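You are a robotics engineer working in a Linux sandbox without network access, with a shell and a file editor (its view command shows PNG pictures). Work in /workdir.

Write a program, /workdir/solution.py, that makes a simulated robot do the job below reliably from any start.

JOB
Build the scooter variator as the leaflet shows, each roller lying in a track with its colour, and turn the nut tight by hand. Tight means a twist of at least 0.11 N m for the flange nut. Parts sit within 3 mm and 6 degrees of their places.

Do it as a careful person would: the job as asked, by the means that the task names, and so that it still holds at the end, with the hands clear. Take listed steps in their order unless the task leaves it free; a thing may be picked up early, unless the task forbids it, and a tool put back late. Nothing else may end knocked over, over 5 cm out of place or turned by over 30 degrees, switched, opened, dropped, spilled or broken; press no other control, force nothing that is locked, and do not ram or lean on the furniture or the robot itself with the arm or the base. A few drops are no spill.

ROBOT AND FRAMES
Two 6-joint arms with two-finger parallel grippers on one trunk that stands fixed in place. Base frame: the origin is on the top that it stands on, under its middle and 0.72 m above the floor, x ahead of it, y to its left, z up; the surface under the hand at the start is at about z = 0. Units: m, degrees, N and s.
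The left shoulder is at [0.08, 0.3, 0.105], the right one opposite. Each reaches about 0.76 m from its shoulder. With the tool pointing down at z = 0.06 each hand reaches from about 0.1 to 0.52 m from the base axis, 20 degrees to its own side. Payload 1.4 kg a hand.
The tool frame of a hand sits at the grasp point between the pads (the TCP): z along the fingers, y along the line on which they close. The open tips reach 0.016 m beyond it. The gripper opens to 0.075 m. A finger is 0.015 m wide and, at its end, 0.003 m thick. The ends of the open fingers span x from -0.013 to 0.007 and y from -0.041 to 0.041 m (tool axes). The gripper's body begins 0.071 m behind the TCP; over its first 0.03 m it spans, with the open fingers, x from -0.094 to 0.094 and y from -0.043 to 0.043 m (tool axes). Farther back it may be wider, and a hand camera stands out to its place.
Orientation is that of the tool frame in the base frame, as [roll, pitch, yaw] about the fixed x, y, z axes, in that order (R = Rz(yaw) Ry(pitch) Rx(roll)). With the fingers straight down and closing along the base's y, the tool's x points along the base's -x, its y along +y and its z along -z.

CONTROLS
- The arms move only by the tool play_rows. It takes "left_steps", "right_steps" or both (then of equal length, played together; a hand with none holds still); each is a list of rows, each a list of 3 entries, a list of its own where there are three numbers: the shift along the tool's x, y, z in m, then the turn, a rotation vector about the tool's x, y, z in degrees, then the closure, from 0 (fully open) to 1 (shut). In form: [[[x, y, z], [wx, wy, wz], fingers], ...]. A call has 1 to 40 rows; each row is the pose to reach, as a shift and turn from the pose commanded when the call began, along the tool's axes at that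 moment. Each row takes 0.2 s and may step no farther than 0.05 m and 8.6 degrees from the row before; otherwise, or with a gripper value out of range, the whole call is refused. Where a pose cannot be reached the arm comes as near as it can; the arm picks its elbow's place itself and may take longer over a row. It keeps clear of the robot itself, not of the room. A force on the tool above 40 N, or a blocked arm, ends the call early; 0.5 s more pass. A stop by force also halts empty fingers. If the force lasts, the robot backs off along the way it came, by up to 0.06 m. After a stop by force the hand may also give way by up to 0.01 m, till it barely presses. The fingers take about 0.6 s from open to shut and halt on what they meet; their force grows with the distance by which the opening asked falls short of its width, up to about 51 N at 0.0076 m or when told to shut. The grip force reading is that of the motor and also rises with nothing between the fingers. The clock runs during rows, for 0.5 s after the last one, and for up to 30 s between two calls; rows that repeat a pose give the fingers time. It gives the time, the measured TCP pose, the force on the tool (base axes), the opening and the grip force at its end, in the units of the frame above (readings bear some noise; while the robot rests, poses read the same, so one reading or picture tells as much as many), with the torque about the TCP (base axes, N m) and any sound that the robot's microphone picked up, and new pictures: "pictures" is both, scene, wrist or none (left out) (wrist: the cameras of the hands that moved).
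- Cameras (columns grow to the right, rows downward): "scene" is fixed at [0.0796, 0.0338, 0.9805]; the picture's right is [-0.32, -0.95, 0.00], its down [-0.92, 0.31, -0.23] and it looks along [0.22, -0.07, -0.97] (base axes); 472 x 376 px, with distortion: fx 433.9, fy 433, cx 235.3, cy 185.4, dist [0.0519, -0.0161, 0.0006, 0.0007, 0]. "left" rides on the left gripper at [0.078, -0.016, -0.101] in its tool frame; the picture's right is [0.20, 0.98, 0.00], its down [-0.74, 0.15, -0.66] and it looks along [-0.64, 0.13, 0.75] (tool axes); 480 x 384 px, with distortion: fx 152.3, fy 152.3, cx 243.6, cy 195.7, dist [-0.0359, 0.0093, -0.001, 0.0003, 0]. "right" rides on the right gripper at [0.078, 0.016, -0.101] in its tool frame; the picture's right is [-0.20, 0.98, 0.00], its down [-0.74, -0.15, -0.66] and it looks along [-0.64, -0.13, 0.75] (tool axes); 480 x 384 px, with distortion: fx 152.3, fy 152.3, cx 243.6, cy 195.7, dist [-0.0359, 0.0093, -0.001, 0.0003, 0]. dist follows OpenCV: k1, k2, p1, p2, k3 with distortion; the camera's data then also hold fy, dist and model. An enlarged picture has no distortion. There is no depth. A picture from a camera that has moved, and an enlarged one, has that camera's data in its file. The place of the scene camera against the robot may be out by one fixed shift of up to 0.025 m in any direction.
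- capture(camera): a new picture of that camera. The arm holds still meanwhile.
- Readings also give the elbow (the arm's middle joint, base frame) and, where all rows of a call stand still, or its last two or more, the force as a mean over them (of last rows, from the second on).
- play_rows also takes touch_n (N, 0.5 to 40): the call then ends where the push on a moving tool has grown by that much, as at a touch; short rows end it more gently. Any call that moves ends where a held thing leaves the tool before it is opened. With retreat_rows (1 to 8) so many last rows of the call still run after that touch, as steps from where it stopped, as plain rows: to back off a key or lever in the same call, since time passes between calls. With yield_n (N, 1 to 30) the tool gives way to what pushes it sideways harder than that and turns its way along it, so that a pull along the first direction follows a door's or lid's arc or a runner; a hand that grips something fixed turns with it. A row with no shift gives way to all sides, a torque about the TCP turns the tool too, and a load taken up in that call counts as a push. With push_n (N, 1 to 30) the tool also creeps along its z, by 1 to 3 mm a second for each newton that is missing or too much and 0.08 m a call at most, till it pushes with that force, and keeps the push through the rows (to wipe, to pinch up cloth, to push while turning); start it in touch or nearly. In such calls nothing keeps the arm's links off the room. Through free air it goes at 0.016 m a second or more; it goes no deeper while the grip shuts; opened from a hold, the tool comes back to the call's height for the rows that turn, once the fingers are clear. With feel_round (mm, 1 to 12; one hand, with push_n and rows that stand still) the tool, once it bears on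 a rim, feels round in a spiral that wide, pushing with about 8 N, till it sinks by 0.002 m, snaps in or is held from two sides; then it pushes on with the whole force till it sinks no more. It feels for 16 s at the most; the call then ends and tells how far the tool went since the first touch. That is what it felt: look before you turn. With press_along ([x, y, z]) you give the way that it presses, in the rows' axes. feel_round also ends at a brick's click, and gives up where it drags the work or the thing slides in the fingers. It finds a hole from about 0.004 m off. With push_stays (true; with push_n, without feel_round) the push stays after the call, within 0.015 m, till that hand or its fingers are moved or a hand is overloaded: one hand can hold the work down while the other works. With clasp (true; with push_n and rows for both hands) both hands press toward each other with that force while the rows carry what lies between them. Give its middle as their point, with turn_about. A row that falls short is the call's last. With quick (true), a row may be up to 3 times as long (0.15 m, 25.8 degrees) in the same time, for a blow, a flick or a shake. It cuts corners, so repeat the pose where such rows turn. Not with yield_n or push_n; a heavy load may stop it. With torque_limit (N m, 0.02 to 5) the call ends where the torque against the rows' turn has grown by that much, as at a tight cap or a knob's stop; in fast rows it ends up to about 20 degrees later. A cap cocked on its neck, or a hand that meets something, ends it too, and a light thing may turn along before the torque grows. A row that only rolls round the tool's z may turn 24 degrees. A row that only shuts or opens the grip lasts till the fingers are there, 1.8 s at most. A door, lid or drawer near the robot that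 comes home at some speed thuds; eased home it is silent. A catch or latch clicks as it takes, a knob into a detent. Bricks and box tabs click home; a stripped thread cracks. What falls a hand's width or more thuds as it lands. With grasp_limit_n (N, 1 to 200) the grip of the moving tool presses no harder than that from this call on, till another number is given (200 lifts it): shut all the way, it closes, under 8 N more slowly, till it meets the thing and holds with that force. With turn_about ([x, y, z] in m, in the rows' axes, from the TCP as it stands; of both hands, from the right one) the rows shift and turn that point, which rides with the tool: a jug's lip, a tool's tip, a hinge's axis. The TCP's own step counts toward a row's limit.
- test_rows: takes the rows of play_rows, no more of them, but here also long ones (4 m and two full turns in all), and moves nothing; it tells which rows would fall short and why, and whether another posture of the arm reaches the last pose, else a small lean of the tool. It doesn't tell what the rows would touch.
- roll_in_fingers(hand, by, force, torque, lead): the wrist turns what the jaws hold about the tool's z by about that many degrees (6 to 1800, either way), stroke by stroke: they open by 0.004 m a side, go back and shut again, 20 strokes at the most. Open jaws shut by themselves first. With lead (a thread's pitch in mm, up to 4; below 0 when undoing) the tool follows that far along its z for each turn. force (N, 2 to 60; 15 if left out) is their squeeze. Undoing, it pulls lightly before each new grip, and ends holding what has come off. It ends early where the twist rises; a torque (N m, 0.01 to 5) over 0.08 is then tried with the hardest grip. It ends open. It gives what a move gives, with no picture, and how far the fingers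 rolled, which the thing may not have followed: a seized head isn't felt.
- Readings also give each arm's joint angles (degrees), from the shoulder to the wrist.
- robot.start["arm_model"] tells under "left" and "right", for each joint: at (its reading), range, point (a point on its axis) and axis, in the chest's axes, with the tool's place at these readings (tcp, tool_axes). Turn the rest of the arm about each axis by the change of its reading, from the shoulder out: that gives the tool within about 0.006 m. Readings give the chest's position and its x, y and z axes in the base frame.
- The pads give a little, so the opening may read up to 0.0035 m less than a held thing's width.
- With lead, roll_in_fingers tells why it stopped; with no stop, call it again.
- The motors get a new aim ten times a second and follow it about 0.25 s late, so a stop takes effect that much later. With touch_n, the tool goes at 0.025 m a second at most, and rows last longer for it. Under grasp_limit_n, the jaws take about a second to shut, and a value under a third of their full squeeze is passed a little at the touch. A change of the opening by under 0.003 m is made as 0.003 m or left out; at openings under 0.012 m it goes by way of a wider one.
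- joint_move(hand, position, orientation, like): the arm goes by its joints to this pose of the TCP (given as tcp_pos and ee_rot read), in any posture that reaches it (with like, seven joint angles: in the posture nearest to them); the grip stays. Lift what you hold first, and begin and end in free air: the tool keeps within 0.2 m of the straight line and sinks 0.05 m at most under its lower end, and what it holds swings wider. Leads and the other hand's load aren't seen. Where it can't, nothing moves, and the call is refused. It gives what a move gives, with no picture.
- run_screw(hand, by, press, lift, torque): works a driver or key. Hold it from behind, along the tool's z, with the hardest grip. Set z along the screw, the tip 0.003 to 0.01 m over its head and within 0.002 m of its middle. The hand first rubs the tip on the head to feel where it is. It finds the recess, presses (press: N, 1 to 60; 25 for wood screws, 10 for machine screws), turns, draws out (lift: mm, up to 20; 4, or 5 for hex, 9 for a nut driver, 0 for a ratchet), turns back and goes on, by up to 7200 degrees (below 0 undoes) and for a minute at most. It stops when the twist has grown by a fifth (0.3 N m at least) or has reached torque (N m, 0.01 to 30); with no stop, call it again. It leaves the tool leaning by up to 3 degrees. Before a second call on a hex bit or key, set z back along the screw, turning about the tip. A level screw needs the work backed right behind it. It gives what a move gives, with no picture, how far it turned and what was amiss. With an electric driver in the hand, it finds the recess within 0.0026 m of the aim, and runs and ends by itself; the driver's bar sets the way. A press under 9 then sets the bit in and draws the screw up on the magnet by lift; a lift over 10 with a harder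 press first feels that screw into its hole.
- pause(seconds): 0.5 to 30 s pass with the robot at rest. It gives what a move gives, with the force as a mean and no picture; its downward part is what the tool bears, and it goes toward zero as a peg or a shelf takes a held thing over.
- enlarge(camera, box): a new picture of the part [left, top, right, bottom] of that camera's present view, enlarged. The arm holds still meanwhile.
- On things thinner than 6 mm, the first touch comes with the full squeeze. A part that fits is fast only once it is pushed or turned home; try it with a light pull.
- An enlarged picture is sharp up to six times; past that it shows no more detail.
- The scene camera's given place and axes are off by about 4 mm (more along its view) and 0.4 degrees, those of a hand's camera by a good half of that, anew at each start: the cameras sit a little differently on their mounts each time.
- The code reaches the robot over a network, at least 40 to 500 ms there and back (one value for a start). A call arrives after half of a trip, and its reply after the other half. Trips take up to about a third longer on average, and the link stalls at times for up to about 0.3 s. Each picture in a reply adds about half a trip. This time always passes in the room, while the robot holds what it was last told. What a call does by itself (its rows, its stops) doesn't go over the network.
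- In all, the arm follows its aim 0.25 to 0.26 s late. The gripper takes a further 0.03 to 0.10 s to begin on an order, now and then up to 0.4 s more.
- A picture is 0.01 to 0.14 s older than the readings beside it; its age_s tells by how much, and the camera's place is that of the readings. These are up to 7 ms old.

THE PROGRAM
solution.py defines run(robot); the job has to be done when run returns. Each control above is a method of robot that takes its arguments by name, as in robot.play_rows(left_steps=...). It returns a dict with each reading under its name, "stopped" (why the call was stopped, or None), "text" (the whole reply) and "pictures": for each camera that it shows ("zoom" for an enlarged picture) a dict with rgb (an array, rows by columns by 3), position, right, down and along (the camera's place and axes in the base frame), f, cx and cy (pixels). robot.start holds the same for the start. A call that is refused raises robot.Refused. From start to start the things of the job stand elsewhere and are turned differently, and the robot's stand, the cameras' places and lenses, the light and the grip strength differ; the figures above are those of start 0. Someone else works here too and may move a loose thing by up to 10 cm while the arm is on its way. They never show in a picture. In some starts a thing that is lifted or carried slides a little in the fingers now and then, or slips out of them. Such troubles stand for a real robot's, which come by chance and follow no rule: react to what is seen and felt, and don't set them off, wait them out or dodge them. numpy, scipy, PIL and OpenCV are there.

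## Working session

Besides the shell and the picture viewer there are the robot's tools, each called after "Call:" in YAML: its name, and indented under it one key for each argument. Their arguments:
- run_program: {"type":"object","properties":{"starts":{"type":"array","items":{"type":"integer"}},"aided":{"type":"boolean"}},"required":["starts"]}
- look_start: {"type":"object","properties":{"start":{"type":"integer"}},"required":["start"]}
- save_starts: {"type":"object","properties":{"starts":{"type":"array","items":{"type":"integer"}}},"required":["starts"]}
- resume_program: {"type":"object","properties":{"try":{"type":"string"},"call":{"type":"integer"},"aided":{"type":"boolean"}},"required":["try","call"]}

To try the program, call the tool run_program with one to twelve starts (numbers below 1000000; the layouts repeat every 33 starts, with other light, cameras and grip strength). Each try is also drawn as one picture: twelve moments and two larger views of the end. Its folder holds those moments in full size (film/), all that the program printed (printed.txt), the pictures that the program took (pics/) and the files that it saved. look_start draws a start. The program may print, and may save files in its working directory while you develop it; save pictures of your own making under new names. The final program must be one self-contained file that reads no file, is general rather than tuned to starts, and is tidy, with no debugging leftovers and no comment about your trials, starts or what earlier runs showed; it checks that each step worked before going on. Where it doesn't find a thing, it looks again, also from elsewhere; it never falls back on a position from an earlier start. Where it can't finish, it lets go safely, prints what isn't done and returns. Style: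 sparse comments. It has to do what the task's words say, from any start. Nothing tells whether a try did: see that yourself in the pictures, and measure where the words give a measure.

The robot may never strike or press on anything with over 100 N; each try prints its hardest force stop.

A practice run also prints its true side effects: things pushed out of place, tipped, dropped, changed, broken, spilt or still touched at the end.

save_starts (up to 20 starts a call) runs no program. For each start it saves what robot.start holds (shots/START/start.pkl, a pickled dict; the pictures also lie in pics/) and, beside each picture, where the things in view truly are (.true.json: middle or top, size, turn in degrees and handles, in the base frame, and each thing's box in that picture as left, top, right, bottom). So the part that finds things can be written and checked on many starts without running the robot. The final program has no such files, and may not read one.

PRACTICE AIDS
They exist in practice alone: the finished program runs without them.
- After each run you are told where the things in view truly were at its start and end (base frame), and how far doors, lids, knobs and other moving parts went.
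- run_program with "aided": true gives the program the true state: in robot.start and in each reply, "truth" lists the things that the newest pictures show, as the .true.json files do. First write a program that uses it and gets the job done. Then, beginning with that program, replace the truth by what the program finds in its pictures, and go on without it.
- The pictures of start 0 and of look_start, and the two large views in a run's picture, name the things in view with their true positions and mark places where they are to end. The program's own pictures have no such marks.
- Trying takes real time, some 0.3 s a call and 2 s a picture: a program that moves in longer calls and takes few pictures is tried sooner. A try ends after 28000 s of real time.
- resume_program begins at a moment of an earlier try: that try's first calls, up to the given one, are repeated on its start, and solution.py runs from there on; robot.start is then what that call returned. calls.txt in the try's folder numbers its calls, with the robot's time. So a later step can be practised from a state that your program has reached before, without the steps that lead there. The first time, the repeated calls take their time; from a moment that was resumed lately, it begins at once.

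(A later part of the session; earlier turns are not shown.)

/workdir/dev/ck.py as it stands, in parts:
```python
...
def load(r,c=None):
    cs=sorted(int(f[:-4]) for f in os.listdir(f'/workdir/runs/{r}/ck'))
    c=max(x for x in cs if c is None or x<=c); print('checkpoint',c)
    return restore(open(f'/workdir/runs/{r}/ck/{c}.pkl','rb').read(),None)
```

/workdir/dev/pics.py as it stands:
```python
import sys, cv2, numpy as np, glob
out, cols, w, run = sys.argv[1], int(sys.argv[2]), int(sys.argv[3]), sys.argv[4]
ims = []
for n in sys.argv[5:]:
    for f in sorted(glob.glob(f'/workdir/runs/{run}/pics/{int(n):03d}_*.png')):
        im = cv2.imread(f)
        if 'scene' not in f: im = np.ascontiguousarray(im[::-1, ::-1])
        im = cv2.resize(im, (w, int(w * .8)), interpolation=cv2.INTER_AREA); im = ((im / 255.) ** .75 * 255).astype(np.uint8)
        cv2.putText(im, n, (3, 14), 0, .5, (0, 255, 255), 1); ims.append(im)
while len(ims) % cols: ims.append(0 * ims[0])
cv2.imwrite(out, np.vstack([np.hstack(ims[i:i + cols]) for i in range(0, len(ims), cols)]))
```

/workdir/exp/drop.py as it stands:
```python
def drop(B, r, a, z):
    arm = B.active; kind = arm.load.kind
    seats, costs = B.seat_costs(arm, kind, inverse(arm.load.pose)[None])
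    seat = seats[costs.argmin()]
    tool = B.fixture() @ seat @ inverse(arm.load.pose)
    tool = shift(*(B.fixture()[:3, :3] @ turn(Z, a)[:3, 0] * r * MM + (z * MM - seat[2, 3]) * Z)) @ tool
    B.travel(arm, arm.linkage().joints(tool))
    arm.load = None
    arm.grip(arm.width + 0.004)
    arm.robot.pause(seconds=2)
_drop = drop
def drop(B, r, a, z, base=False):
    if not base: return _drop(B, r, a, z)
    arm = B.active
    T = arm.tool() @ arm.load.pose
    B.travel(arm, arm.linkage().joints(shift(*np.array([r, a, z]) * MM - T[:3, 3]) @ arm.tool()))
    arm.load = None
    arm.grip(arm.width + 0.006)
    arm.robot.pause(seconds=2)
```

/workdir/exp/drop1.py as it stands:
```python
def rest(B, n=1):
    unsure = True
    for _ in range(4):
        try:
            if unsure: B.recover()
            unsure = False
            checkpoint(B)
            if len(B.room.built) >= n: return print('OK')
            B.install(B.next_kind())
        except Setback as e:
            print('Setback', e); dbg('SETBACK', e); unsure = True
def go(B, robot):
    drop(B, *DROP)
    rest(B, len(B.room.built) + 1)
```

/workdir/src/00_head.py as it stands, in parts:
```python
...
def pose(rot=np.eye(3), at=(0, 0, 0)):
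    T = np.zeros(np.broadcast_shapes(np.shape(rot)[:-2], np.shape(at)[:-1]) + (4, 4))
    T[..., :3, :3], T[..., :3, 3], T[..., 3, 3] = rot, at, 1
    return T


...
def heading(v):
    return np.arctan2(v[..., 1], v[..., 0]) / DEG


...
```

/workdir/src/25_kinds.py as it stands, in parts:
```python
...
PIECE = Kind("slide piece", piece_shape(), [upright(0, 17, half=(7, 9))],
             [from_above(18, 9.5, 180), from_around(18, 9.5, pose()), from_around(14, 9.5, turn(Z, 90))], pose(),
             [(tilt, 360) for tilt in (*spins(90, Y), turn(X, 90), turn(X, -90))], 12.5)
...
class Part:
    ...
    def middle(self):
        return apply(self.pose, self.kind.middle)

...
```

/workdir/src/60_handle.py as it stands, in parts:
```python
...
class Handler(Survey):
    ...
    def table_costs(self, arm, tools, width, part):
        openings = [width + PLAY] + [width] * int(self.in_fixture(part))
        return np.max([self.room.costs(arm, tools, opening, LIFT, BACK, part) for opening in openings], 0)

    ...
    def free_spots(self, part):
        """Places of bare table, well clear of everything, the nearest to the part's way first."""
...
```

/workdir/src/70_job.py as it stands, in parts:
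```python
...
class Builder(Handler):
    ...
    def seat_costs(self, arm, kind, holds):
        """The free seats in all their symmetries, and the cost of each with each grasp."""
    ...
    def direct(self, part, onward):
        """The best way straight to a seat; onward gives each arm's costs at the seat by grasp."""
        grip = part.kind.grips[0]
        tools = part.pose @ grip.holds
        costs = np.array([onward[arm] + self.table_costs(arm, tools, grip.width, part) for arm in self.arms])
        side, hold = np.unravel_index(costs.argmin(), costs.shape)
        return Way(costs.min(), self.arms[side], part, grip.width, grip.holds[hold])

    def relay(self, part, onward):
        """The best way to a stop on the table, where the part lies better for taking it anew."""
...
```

View /workdir/runs/062_start563/film.png

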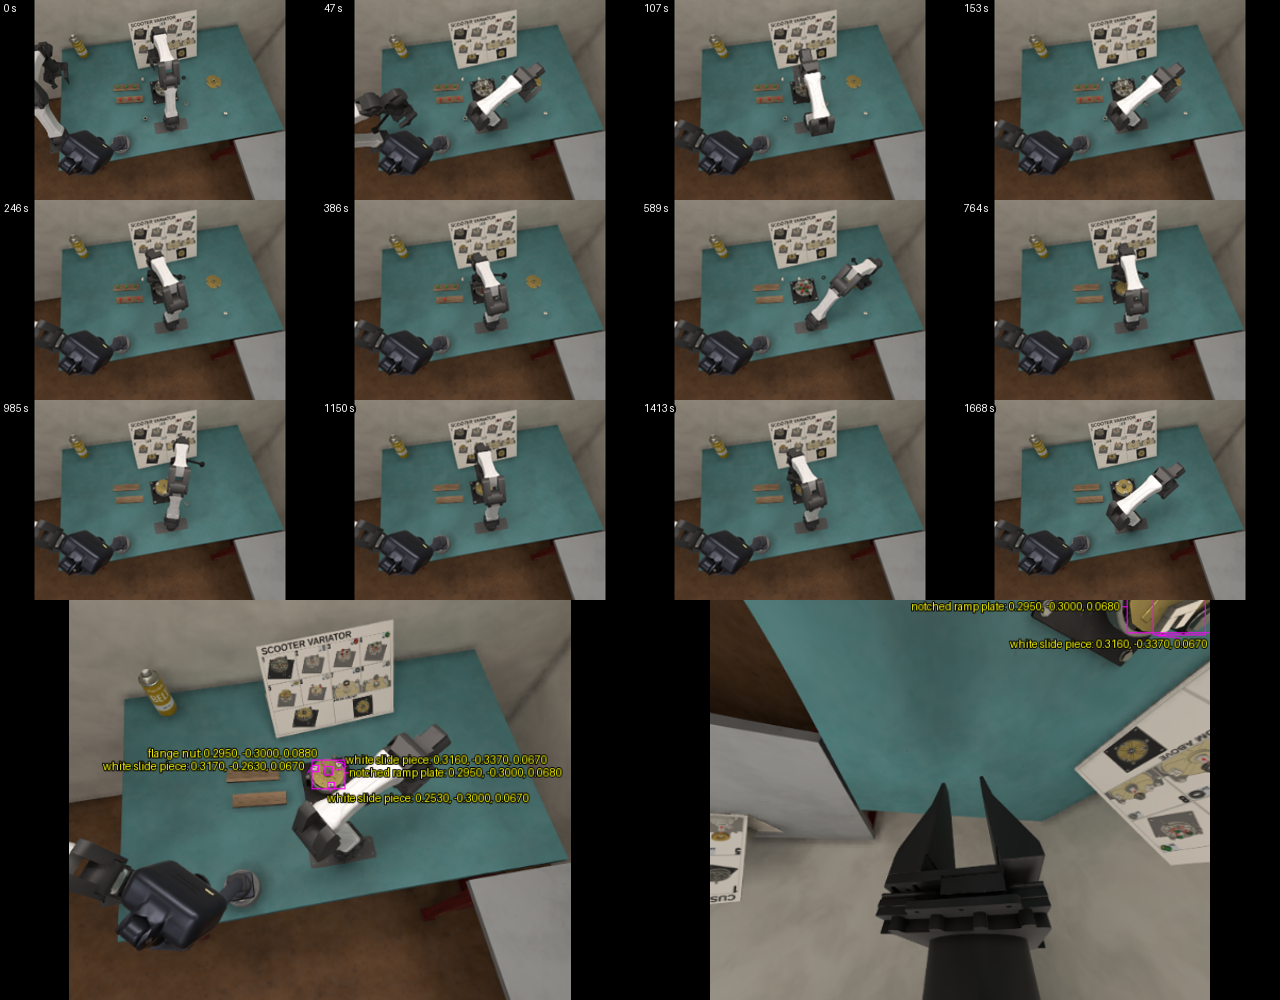

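```bash
cd /workdir && python dev/pics.py view/a.png 4 420 062_start562 293 375 404 412 && python dev/pics.py view/b.png 4 420 062_start563 230 427 486 524 && python dev/pics.py view/c.png 4 420 062_start567 284 361 415 422 && python -c "
import cv2,numpy as np
cv2.imwrite('view/z.png',np.vstack([cv2.imread(f'view/{n}.png') for n in 'abc']))"; ls runs/062_start563/pics | grep png | awk -F_ '$1>=654 && $1<=800 {printf "%s ", $1}'; python dev/pics.py view/y.png 5 320 062_start563 677 690 696 703 710 714 722 729 738 745 751 759 766 791 795
```

```text
654 677 678 683 687 688 690 691 693 694 695 696 699 700 702 703 705 706 708 709 710 712 714 715 717 718 720 721 722 723 725 726 728 729 731 732 734 735 738 739 740 741 742 743 745 746 747 748 749 751 752 753 754 755 756 757 759 760 761 762 766 767 768 773 776 785 787 790 791 794 795 
```

View /workdir/view/z.png

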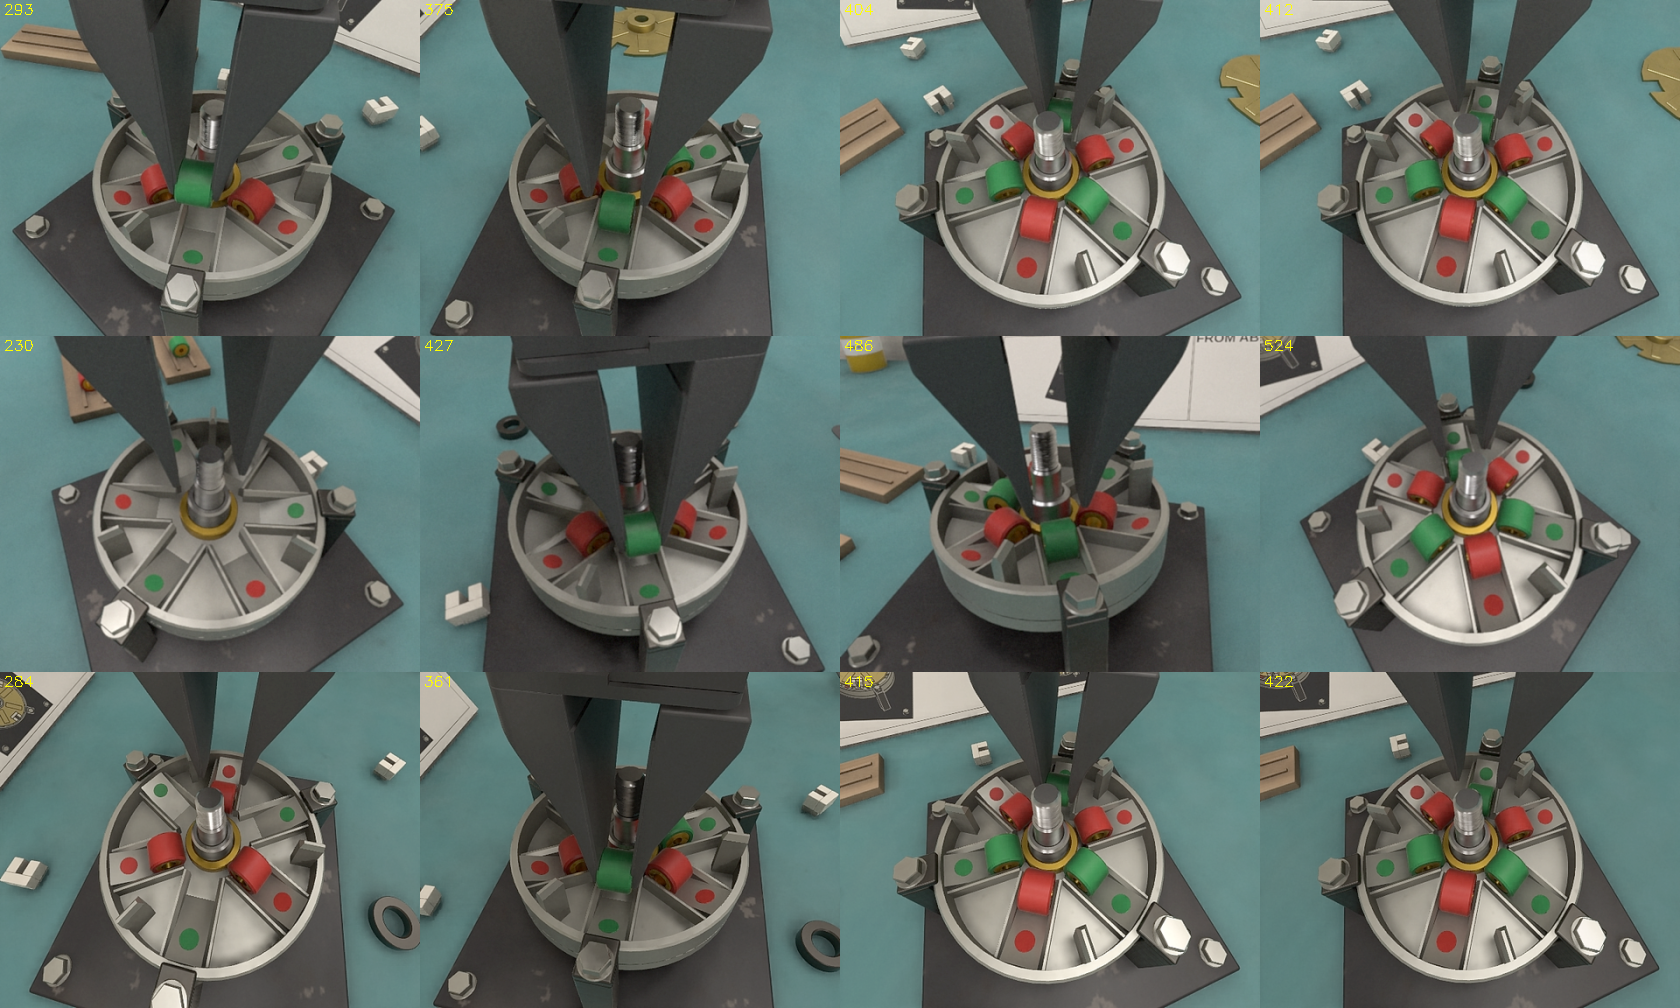

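View /workdir/view/y.png

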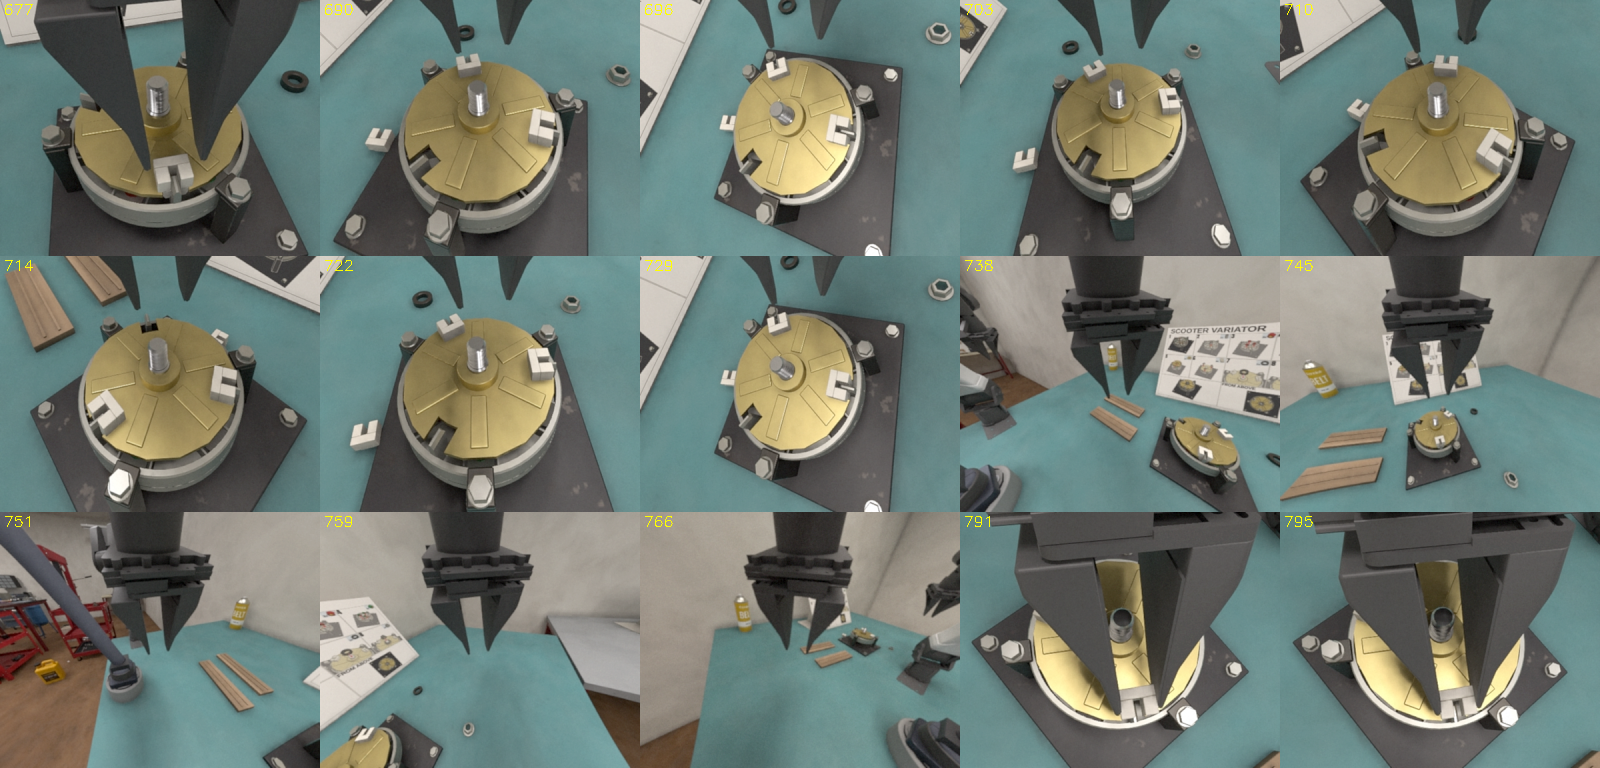

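```bash
cd /workdir && cat mk.sh mkr.sh; ls dev; grep -n "def dbg" -A12 src/00_head*; grep -n "def checkpoint" -A22 -r src dev/*.py | head -60; grep -n "checkpoint(" src/*; ls runs | grep -E "start(2|35|530)$"; ls runs/062_start563/pics | grep png | awk -F_ '$1>=20 && $1<=106 {printf "%s ", $1}'
```

```text
#!/bin/bash
cd /workdir; cat src/*.py dev/wrap.py "$@" > solution.py; python -c "import ast;ast.parse(open('/workdir/solution.py').read())"
#!/bin/bash
# mkr.sh RUN CALL exp.py : exp.py defines go(B, robot)
cd /workdir; (cat src/*.py dev/wrap.py $3; echo; echo "import base64,zlib"; python -c "
import base64,zlib;print('BLOB=zlib.decompress(base64.b64decode(%r))'%base64.b64encode(zlib.compress(open('runs/$1/ck/$2.pkl','rb').read())))"
echo "def _run(robot): NCALL[0]=$2; go(restore(BLOB,robot),robot)") > solution.py; python -c "import ast;ast.parse(open('/workdir/solution.py').read())"; ls -la solution.py
ba1.pkl
ba1.py
base.py
calf.py
calp.py
calv.py
chk1.py
ck.py
clean.py
drop.sh
drop2.sh
ed.py
fitbefore.py
kerr.py
kerr2.py
kerr3.py
last.sh
lib.py
mont.py
offline.py
overfix.py
pf.json
pics.py
pieces.py
poses0.pkl
pv.json
sb.sh
showlog.py
side.py
tri.py
wrap.py
dev/wrap.py:59:def checkpoint(builder):
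dev/wrap.py-60-    os.makedirs('ck', exist_ok=True)
dev/wrap.py-61-    with open(f'ck/{NCALL[0]}.pkl', 'wb') as f: _P(f).dump(builder)
dev/wrap.py-62-    dbg('CHECK calls', NCALL[0], 'built', len(builder.room.built), 'cpu', round(time.process_time()))
dev/wrap.py-63-class _Robot:
dev/wrap.py-64-    def __init__(self, robot): self._r = robot; self.start = robot.start; self.Refused = robot.Refused
dev/wrap.py-65-    def __getattr__(self, name):
dev/wrap.py-66-        f = getattr(self._r, name)
dev/wrap.py-67-        def call(**k):
dev/wrap.py-68-            r = f(**k); NCALL[0] += 1
dev/wrap.py-69-            if r.get('stopped') or 'sound' in str(list(r)) or name == 'roll_in_fingers': dbg('CALL', NCALL[0], name, r.get('stopped'), '|', r['text'][:200 + 900 * (name == 'roll_in_fingers')].replace('\n', ' '), [(a, b) for a, b in r.items() if 'sound' in a])
dev/wrap.py-70-            return r
dev/wrap.py-71-        return call
dev/wrap.py-72-_run = run
dev/wrap.py-73-def run(robot):
dev/wrap.py-74-    try: _run(_Robot(robot))
dev/wrap.py-75-    except Exception as e:
dev/wrap.py-76-        import traceback; dbg(traceback.format_exc()); print('FAILED', repr(e)); robot.pause(seconds=3); robot.capture(camera='scene')
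src/70_job.py:227:        checkpoint(self)
src/70_job.py:314:                checkpoint(self)
012_start2
019_start2
020_start2
032_start35
057_start530
022 023 024 025 029 030 036 037 039 041 044 046 048 050 055 056 059 062 065 067 070 073 104 105 106 
```

```bash
cd /workdir && for r in $(ls runs | grep -E "start(2|35|530)$"); do echo == $r; grep -i "setback\|stopped\|built" runs/$r/printed.txt | cut -c1-160 | head; done; sed -n 676,690p runs/062_start563/calls.txt; cat dev/drop.sh; cat dev/ed.py
```

```text
== 012_start2
== 019_start2
FAILED Setback('the sleeve slipped')
== 020_start2
Setback: the nut is not where it was
== 032_start35
The variator is built and its nut is tight.
== 057_start530
The variator is built and its nut is tight.
676 842.0 s play_rows
677 842.1 s enlarge
678 842.8 s enlarge
679 844.8 s play_rows
680 844.9 s enlarge
681 845.6 s enlarge
682 847.5 s play_rows
683 847.6 s enlarge
684 848.3 s enlarge
685 880.8 s play_rows
686 880.9 s capture
687 881.4 s enlarge
688 881.7 s enlarge
689 882.1 s enlarge
690 882.7 s enlarge
#!/bin/bash
cd /workdir; (cat exp/drop.py exp/drop1.py; echo "DROP=$3") > /tmp/x.py; ./mkr.sh $1 $2 /tmp/x.py
def sub(p,a,b):
    p='/workdir/src/'+p; s=open(p).read(); assert s.count(a)==1,(p,s.count(a),a); open(p,'w').write(s.replace(a,b))
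def span(p,a,b,new):
    """replace from marker a up to (not including) marker b"""
    p='/workdir/src/'+p; s=open(p).read(); i=s.index(a); j=s.index(b,i) if b else len(s); open(p,'w').write(s[:i]+new+s[j:])
```

```bash
cd /workdir && cat dev/wrap.py | sed -n 1,60p; cat dev/ck.py; ls runs/057_start530/ck | tr '\n' ' '; grep -n "plan\|way" runs/057_start530/printed.txt | head -5; ls runs/057_start530
```

```text
# ======== development only
import pickle, time, os
np.set_printoptions(precision=2, suppress=True, linewidth=170)
_Fit = Fit.__init__
FITS = []
def _overlay(pic, shape, T, bl, label):
    if isinstance(pic, View): pic, T, bl = pic.picture, pic.seen @ T, pic.blockers
    P, N = pic.outline(shape, T, bl)
    im = ((pic.rgb / 255).clip(0, 1) ** .7 * 255).astype(np.uint8)
    if len(P):
        uv = pic.project(apply(T, P)); _, o, w = pic.match(shape, T, bl, 1.5)
        for p, oo, ww in zip(uv, o, w):
            cv2.circle(im, tuple(np.round(p * 16).astype(int)), 9, (255, 255, 0) if ww > .1 and abs(oo) < 1 else (255, 0, 255), -1, cv2.LINE_AA, 4)
    im = np.ascontiguousarray(im[::-1, ::-1]); cv2.putText(im, label, (3, 14), 0, .5, (255, 255, 255), 1)
    return im
def _init(self, pictures, shape, start, prior, covariance, blockers=(), reach=6):
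    _Fit(self, pictures, shape, start, prior, covariance, blockers, reach)
    name = next((k.name for k in STOCK if k.shape is shape), 'fixture' if shape is FIXTURE else 'other')
    self.n = len(FITS); FITS.append(name)
    os.makedirs('fits', exist_ok=True)
    cv2.imwrite(f'fits/{self.n:03d}.jpg', _overlay(pictures[0], shape, self.pose, blockers, f'{self.n} {name} {self.share:.2f} {self.count}')[..., ::-1])
    LOG.append(f'fit {self.n} {name} share {self.share:.2f} n {self.count} moved {between(prior, self.pose) * np.r_[[1e3] * 3, [1 / DEG] * 3]}')
Fit.__init__ = _init
class _Log(list):
    def append(self, s):
        with open('log.txt', 'a') as f: f.write(s + '\n')
LOG = _Log()
def dbg(*a): LOG.append(' '.join(str(x) for x in a))
def mmdeg(s): return np.asarray(s) * np.r_[[1e3] * 3, [1 / DEG] * 3]
NCALL = [0]
class _P(pickle.Pickler):
    def persistent_id(self, o):
        if isinstance(o, _Robot): return 'robot'
        if isinstance(o, Kind): return o.name
        if isinstance(o, (Chart, Picture)) and getattr(o, 'keep', 0) == 0 and isinstance(o, Chart): return 'none'
    def reducer_override(self, o):
        if type(o).__name__ in globals() and type(o) is globals()[type(o).__name__] and hasattr(o, '__dict__') and not isinstance(o, (type, Rotation)):
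            d = {k: v for k, v in o.__dict__.items() if k not in ('wide', 'channels', 'rgb', 'slopes')}
            return dict, ({'__cls': type(o).__name__},), None, None, iter(d.items())
        return NotImplemented
def restore(blob, robot):
    import io
    class U(pickle.Unpickler):
        def persistent_load(self, n): return robot if n == 'robot' else None if n == 'none' else next(k for k in STOCK if k.name == n)
    memo = {}
    def back(o):
        if isinstance(o, dict) and '__cls' in o:
            if id(o) not in memo:
                memo[id(o)] = n = object.__new__(globals()[o['__cls']]); n.__dict__.update({k: back(v) for k, v in o.items() if k != '__cls'})
            return memo[id(o)]
        if isinstance(o, (list, tuple)):
            if id(o) not in memo: memo[id(o)] = type(o)(back(v) for v in o)
            return memo[id(o)]
        return o
    raw = U(io.BytesIO(blob)).load()
    return back(raw)
def checkpoint(builder):
    os.makedirs('ck', exist_ok=True)
exec(open('/workdir/dev/lib.py').read())
import os,time
run=None
_w=open('/workdir/dev/wrap.py').read().replace('Fit.__init__ = _init','')
exec(_w[:_w.index('_run = run')])
def dbg(*a): print(*a)
def load(r,c=None):
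    cs=sorted(int(f[:-4]) for f in os.listdir(f'/workdir/runs/{r}/ck'))
    c=max(x for x in cs if c is None or x<=c); print('checkpoint',c)
    return restore(open(f'/workdir/runs/{r}/ck/{c}.pkl','rb').read(),None)
100.pkl 152.pkl 168.pkl 189.pkl 206.pkl 230.pkl 249.pkl 265.pkl 281.pkl 297.pkl 316.pkl 348.pkl 364.pkl 381.pkl 398.pkl 442.pkl 459.pkl 493.pkl 510.pkl 546.pkl 563.pkl 607.pkl 623.pkl 651.pkl 669.pkl 700.pkl 83.pkl calls.txt
ck
film
film.png
fits
log.txt
pics
printed.txt
solution.py
```

```bash
cd /workdir && grep "CHECK" runs/057_start530/log.txt | tr '\n' ';' | cut -c1-900; cat > /tmp/a.py <<'EOF'
exec(open('/workdir/dev/ck.py').read())
B = load('057_start530', 545)
print('built', len(B.room.built), 'scene', B.scene_placed, 'bare', B.bare.sum(), [(p.kind.name, p.middle().round(3).tolist()) for p in B.room.loose])
kind = PIECE
onward = {arm: B.seat_costs(arm, kind, kind.grips[0].holds)[1].min(0) for arm in B.arms}
print(onward[B.arms[1]])
for part in [p for p in B.room.loose if p.kind is kind]:
    print(part.middle(), heading(part.pose[:3,0]))
    for g in kind.grips:
        c = B.table_costs(B.arms[1], part.pose @ g.holds, g.width, part)
        print(' grip', g.width, np.isfinite(c).sum(), len(c), np.sort(c)[:4])
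    print(' direct', B.direct(part, onward).cost, 'spots', len(B.free_spots(part)))
    t=time.time(); w = B.relay(part, onward); print(' relay', w.cost, w.width, time.time()-t)
EOF
python /tmp/a.py
```

```text
CHECK calls 83 built 0 cpu 23;CHECK calls 100 built 0 cpu 25;CHECK calls 152 built 1 cpu 29;CHECK calls 168 built 1 cpu 33;CHECK calls 189 built 2 cpu 36;CHECK calls 206 built 2 cpu 39;CHECK calls 230 built 3 cpu 45;CHECK calls 249 built 3 cpu 48;CHECK calls 265 built 4 cpu 51;CHECK calls 281 built 4 cpu 54;CHECK calls 297 built 5 cpu 57;CHECK calls 316 built 5 cpu 60;CHECK calls 348 built 6 cpu 64;CHECK calls 364 built 6 cpu 66;CHECK calls 381 built 7 cpu 69;CHECK calls 398 built 7 cpu 72;CHECK calls 442 built 8 cpu 78;CHECK calls 459 built 8 cpu 83;CHECK calls 493 built 9 cpu 86;CHECK calls 510 built 9 cpu 91;CHECK calls 546 built 10 cpu 96;CHECK calls 563 built 10 cpu 101;CHECK calls 607 built 11 cpu 105;CHECK calls 623 built 11 cpu 107;CHECK calls 651 built 12 cpu 111;CHECK calls 669 built 12 cpu 113;CHECK calls 700 built 13 cpu 117;
checkpoint 510
built 9 scene True bare 183999 [('slide piece', [0.389, -0.283, 0.009]), ('spacer', [0.372, -0.445, 0.004]), ('nut', [0.189, -0.423, 0.006])]
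[ 4.09   inf  3.7  13.31  3.33  1.81  1.46  1.45  1.14  1.14  1.74  1.82  4.49  2.03   inf  2.29   inf   inf]
[ 0.39 -0.28  0.01] -80.9977736527995
 grip 0.018000000000000002 17 18 [1.36 1.47 1.56 1.6 ]
 grip 0.018000000000000002 10 72 [2.06 2.37 2.38 2.46]
 grip 0.014 3 72 [0.98 1.34 1.58  inf]
 direct 2.82439240663055 spots 20
 relay 3.4470448508066047 0.014 3.4811222553253174
```

```bash
cd /workdir && ./mk.sh && python dev/pics.py view/y.png 4 400 062_start563 22 23 24 25 104 122 132 142
```

```text
(no output)
```

Call:
run_program:
  starts: [563]

```text
start 563: the program ran to its end; ended at 1250 s after 916 calls; force stops 0; side effects: none; picture: runs/063_start563/film.png
truly, at the start (base frame, m): long steel sleeve middle [0.122, -0.155, 0.019], turned -100.0 degrees; red roller middle [0.278, -0.021, 0.019], turned 174.0 degrees; red roller middle [0.272, -0.076, 0.019], turned 174.0 degrees; red roller middle [0.267, -0.131, 0.019], turned 174.0 degrees; green roller middle [0.369, -0.012, 0.019], turned 173.0 degrees; green roller middle [0.362, -0.066, 0.019], turned 173.0 degrees; green roller middle [0.356, -0.121, 0.019], turned 173.0 degrees; notched ramp plate middle [0.306, -0.637, 0.006], turned -71.0 degrees; white slide piece middle [0.4, -0.177, 0.009], turned -101.0 degrees; white slide piece middle [0.076, -0.64, 0.009], turned -12.0 degrees; white slide piece middle [0.383, -0.286, 0.009], turned -81.0 degrees; short black spacer middle [0.369, -0.448, 0.004], turned 153.0 degrees; flange nut middle [0.184, -0.424, 0.006], turned 21.0 degrees; leaflet middle [0.601, -0.361, 0.133], turned -86.0 degrees; grooved roller strip middle [0.362, -0.066, 0.006], turned -97.0 degrees; grooved roller strip middle [0.272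, -0.076, 0.006], turned -96.0 degrees
truly, at the end (base frame, m): notched ramp plate middle [0.295, -0.3, 0.068], turned 150.0 degrees; white slide piece middle [0.253, -0.3, 0.067], turned 179.0 degrees; white slide piece middle [0.316, -0.263, 0.067], turned 60.0 degrees; white slide piece middle [0.316, -0.336, 0.067], turned -61.0 degrees; short black spacer middle [0.295, -0.3, 0.078], turned 137.0 degrees; flange nut middle [0.295, -0.3, 0.088], turned 88.0 degrees
Setback: the slide piece is not where it was
The variator is built and its nut is tight.
```

View /workdir/view/y.png

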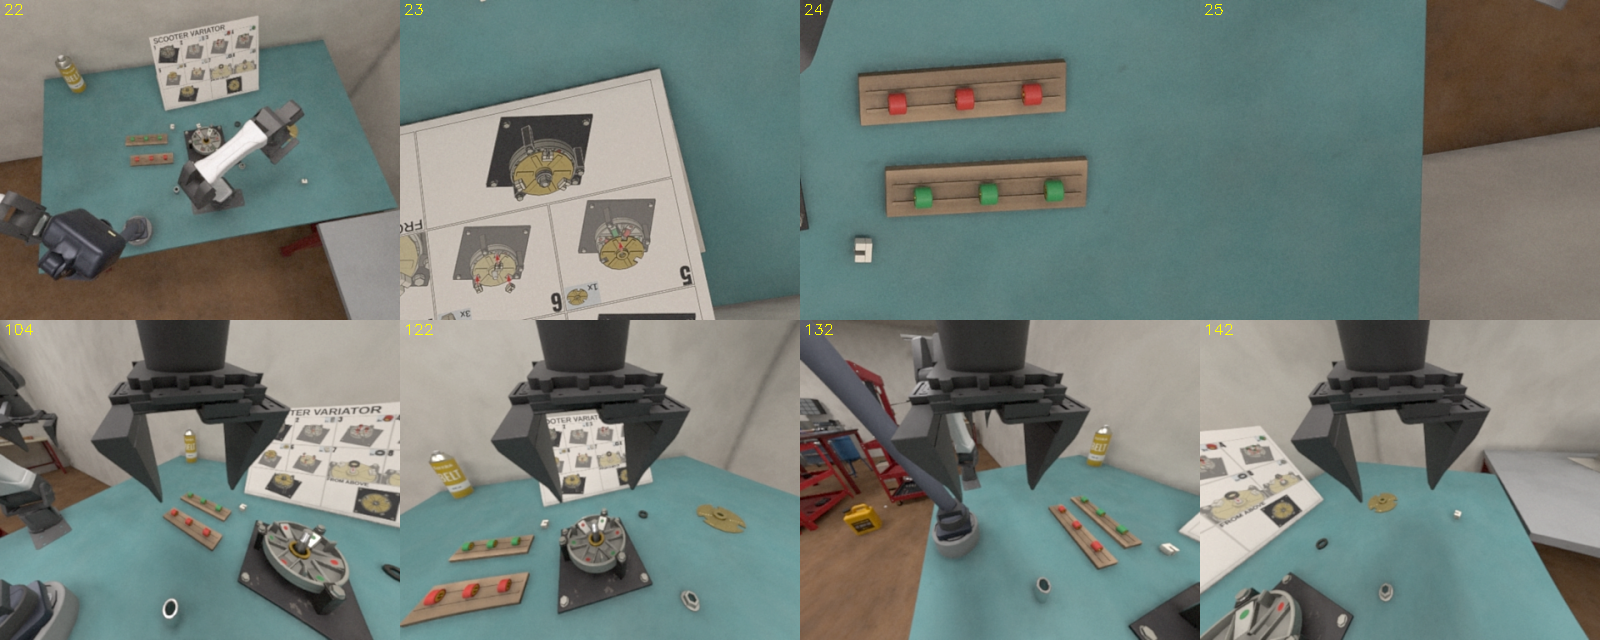

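```bash
cd /workdir; grep -v "^fit " runs/063_start563/log.txt | cut -c1-170 | grep -n -i "found\|book\|part\|CHECK\|scene\|rummage\|setback\|piece" | head -70; grep -n "dbg(" src/50* src/70* | cut -c1-170
```

```text
9:ident right slide piece 0.81 contrast 1.00 tilt 0.0 [ 404.04 -177.37    8.5 ]
12:ident right slide piece 0.64 contrast 0.65 tilt 0.0 [ 349.62 -226.57    8.5 ]
13:ident right slide piece 0.81 contrast 1.00 tilt 0.0 [  82.97 -643.05    8.5 ]
14:ident left slide piece 0.54 contrast 0.98 tilt 0.0 [ 222.67 -216.01    8.5 ]
15:ident left slide piece 0.64 contrast 0.29 tilt 0.0 [209.55 347.32   8.5 ]
16:ident left slide piece 0.67 contrast 0.92 tilt 0.0 [-20.02 788.3    8.5 ]
18:CHECK calls 142 built 0 cpu 42
27:CHECK calls 161 built 0 cpu 45
35:CHECK calls 193 built 1 cpu 48
44:CHECK calls 211 built 1 cpu 52
54:CHECK calls 234 built 2 cpu 58
63:CHECK calls 253 built 2 cpu 60
71:CHECK calls 271 built 3 cpu 65
80:CHECK calls 289 built 3 cpu 68
88:CHECK calls 307 built 4 cpu 71
97:CHECK calls 324 built 4 cpu 73
105:CHECK calls 340 built 5 cpu 76
114:CHECK calls 357 built 5 cpu 79
122:CHECK calls 388 built 6 cpu 82
131:CHECK calls 405 built 6 cpu 84
141:CHECK calls 433 built 7 cpu 88
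150:CHECK calls 452 built 7 cpu 98
158:CHECK calls 486 built 8 cpu 103
159:plan slide piece 1.5 right lean 0.0 tilt 0.0
160:table slide piece 0.82/63 0.82/54
162:table slide piece 0.91/79 0.91/67
164:pick slide piece right short -1.4 [-0.5   0.26  1.35  0.32  0.02  0.26]
165:load slide piece 0.9 108 raw [ 1.04  0.02  0.21  0.04 -0.86  0.48] w 17.2
166:load slide piece 0.82 99 raw [ 0.17  0.04 -0.14  0.25 -0.38  0.67] w 17.2
167:CHECK calls 504 built 8 cpu 107
168:load slide piece 0.81 97 raw [ 0.21  0.04 -0.24  0.17 -0.25  0.53] w 17.2
169:aim slide piece [-0.41  0.78 -8.43] [0.06 0.14 0.09] [ 15.   6.  13.  74.  -0. -45.]
170:load slide piece 0.85 102 raw [ 0.15  0.02 -0.13 -0.02 -0.07  0.39] w 17.2
171:aim slide piece [-0.15 -0.3  -0.06] [-0.02  0.2  -0.  ] [ 15.   7.  14.  72.  -0. -45.]
172:entered slide piece 0.1 [-0.24  0.03 -6.56] [ 0.39 -0.13 -4.57]
173:lowered slide piece 0.5 [-1.12  0.01  2.48] [-0.9  -0.01 21.42]
174:seated slide piece 0.94 107 [ 0.82 -0.17 -0.73 -0.29 -0.81  0.2 ] [21.8  37.43 56.97] tilt 0.9
175:CHECK calls 537 built 9 cpu 110
176:plan slide piece 1.6 right lean 0.0 tilt 0.0
177:table slide piece 0.89/79 0.88/66
179:table slide piece 0.88/78 0.88/66
181:pick slide piece right short -1.5 [1.01 1.08 1.51 0.06 0.01 0.15]
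182:load slide piece 0.88 94 raw [-0.69  0.02  0.39  0.12 -0.79 -0.02] w 17.2
183:load slide piece 0.87 93 raw [-0.19  0.01  0.4   0.2  -0.16  0.1 ] w 17.2
184:CHECK calls 555 built 9 cpu 114
185:load slide piece 0.84 90 raw [-0.27  0.    0.53  0.17 -0.16  0.01] w 17.2
186:aim slide piece [-0.08 -1.03 -8.02] [-0.17  0.13 -0.15] [-0. -5. 24. 74. -1. -1.]
187:load slide piece 0.82 88 raw [-0.28  0.01  0.56  0.07 -0.08 -0.07] w 17.2
188:aim slide piece [-0.26  0.07  0.72] [-0.19  0.12 -0.11] [-1. -4. 26. 72. -1. -1.]
189:entered slide piece -0.6 [ 0.5   0.01 -5.88] [ 0.37  0.26 -4.66]
190:lowered slide piece 0.8 [-1.34 -0.75  2.21] [-0.91 -0.52 21.16]
191:seated slide piece 0.82 115 [-1.14  0.13 -0.76 -0.07  0.4  -0.16] [-41.36  -0.13  56.94] tilt 0.4
192:CHECK calls 589 built 10 cpu 117
193:plan slide piece 6.2 left lean 20.0 tilt 0.0 RELAY [0.11 0.07] 0.0 20.0
194:table slide piece
195:SETBACK the slide piece is not where it was call 594 tip [-16.38 779.85  44.1 ] fixture [ 301.47 -301.03]
196:seated slide piece 0.32 51 [ 1.02 -2.43  7.73 -1.92 -2.49 -1.01] [ 19.65 -38.91  65.43] tilt 3.1
197:seated slide piece 0.2 19 [-2.09  0.65 -2.34  5.31 22.6  13.23] [ 20.77 -34.68  55.36] tilt 23.2
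198:seated slide piece 0.42 17 [-1.73 -0.24 -8.53 -5.22 16.69 -3.14] [ 20.18 -35.43  49.17] tilt 17.5
199:rummage 0.73 440 [ 389.22 -286.79    7.81] 5.19458821054535
200:CHECK calls 619 built 10 cpu 182
201:plan slide piece 2.0 right lean 5.0 tilt 5.0
202:table slide piece 0.84/66 0.83/55
204:table slide piece 0.92/81 0.89/63
206:pick slide piece right short -0.4 [ 0.06  0.52  0.4  -0.15  0.06  0.12]
207:load slide piece 0.91 105 raw [0.01 0.05 0.33 0.1  0.06 0.44] w 17.2
208:load slide piece 0.86 100 raw [-0.09  0.04  0.17  0.08 -0.09  0.33] w 17.2
209:CHECK calls 636 built 10 cpu 186
210:load slide piece 0.86 100 raw [-0.22  0.    0.35  0.09 -0.26  0.31] w 17.2
211:aim slide piece [-0.17 -0.26 -8.25] [ 0.23 -0.29  0.  ] [-15.   6.  13.  73.  -0.  45.]
src/50_survey.py:156:            if fit and fit.share > 0.5: dbg('ident', eye.name, kind.name, '%.2f' % fit.share, 'contrast %.2f' % picture.contrast(kind.shape, fit.pose
src/70_job.py:80:        dbg('plan', kind.name, '%.1f' % way.cost, way.arm.name, 'lean', lean(way.part.pose @ way.hold).round(), 'tilt', kind.tilt(way.part.pose).round(),
src/70_job.py:99:            dbg('aim', kind.name, miss * 1e3, between(above, arm.tool())[3:] / DEG, arm.q.round())
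src/70_job.py:121:            dbg('entered', kind.name, '%.1f' % (short * 1e3), *[m * 1e3 for m in arm.miss(tool, foot)])
src/70_job.py:124:                dbg('lowered', kind.name, '%.1f' % (short * 1e3), *[m * 1e3 for m in arm.miss(tool, foot)])
src/70_job.py:127:            dbg('BLOCKED', kind.name, bias)
src/70_job.py:146:        if fit: dbg('seated', kind.name, round(fit.share, 2), fit.count, mmdeg(between(seat, inverse(seen) @ fit.pose)), (inverse(seen) @ fit.pose)[:3, 
src/70_job.py:189:                    dbg('NOT HOME')
src/70_job.py:218:        dbg('rummage', '%.2f' % fit.share, fit.count, apply(self.fixture() @ fit.pose, kind.middle) * 1e3, kind.tilt(fit.pose))
src/70_job.py:247:        dbg('stroke', [round(o[0], 1) for o in options], best[1].name, lean(best[2]), best[3:])
src/70_job.py:278:            dbg('stroke', arm.opening, arm.twist, at, end)
src/70_job.py:282:                    dbg('twist', extra, arm.twist, arm.q[5], arm.aim[5] - arm.q[5])
src/70_job.py:320:                dbg('SETBACK', setback, 'call', NCALL[0], 'tip', apply(self.active.tool(), TIP) * 1e3, 'fixture', self.fixture()[:2, 3] * 1e3)
src/70_job.py:346:        dbg('dots', builder.dots, [k.name for k in builder.missing()])
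src/70_job.py:354:    dbg('DONE')
```

```bash
cd /workdir && ls runs/063_start563/pics | grep png | awk -F_ '$1>=100 && $1<=160 {printf "%s ", $0}' | sed 's/_zoom.png//g'; echo; grep -n "ident left" -B3 runs/063_start563/log.txt | tail -5 | cut -c1-140; grep -n "class Chart" -A20 src/50_survey.py | head -24; grep -n "Chart(" src/*.py
```

```text
105_right.png 106 107 108 109 110 111 112 113 114 115 116 117 118 121_right.png 122 123 124 125 126 128_right.png 129 130 131 132 133 136_right.png 137 138 139 140 144_left.png 145 146 147 148 149 151 153_left.png 154 155 156 157 158 159 
129-fit 114 slide piece share 0.64 n 91 moved [ 0.51  0.14  0.36 -0.02 -1.18 -9.55]
130:ident left slide piece 0.64 contrast 0.29 tilt 0.0 [209.55 347.32   8.5 ]
131-fit 115 slide piece share 0.52 n 107 moved [-0.56  2.69 -1.91 -0.29  1.84  7.01]
132-fit 116 slide piece share 0.67 n 145 moved [ -2.44 -76.41 -48.22   4.48  -2.    -3.44]
133:ident left slide piece 0.67 contrast 0.92 tilt 0.0 [-20.02 788.3    8.5 ]
37:class Chart:
38-    """A picture laid flat on the table, with how unlike the table each cell is."""
39-
40-    def __init__(self, picture, camera):
41-        self.eye = camera[:3, 3]
42-        seen, steep = apply(inverse(camera), GRID), unit(self.eye - GRID)[..., 2] > 0.3
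43-        self.valid = picture.inside(picture.project(seen)) & (seen[..., 2] > 0.03) & steep
44-        self.rgb = picture.colours(seen)
45-        tints, level = tint(self.rgb), np.log(self.rgb.mean(-1) + 6)
46-        middle = self.valid & (GRID[..., 0] > 0) & (GRID[..., 0] < 0.5) & (np.abs(GRID[..., 1]) < 0.6)
47-        coloured = tints[middle & (norm(tints) > 0.15)]
48-        counts = cv2.blur(np.histogram2d(*coloured.T, 60, [(-1.5, 1.5)] * 2)[0], (3, 3))
49-        usual = np.array(np.unravel_index(counts.argmax(), counts.shape)) / 20 - 1.475
50-        odd = np.clip((norm(tints - usual) / max(norm(usual), 0.3) - 0.35) / 0.35, 0, 1)
51-        table = self.valid * (1 - odd)
52-        darker = blurred(level * table, 0.02) / (blurred(table, 0.02) + 1e-6) - level
53-        self.odd = np.maximum(odd, np.clip((darker - 0.25) / 0.3, 0, 1))
54-
55-    def spots(self, image, size, least):
56-        """Places where a blob of about that radius stands out, the clearest first."""
57-        near, far = (blurred(image * self.valid, k * size) / (blurred(self.valid, k * size) + 1e-6) for k in (0.6, 1.6))
src/50_survey.py:105:        chart = Chart(eye.capture(), eye.camera())
src/50_survey.py:291:        self.charts = [Chart(picture, arm.linkage().tool(q) @ arm.linkage().mount) for picture, arm, q in self.wide]
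src/50_survey.py:310:        chart = Chart(eye.capture(), eye.camera())
```

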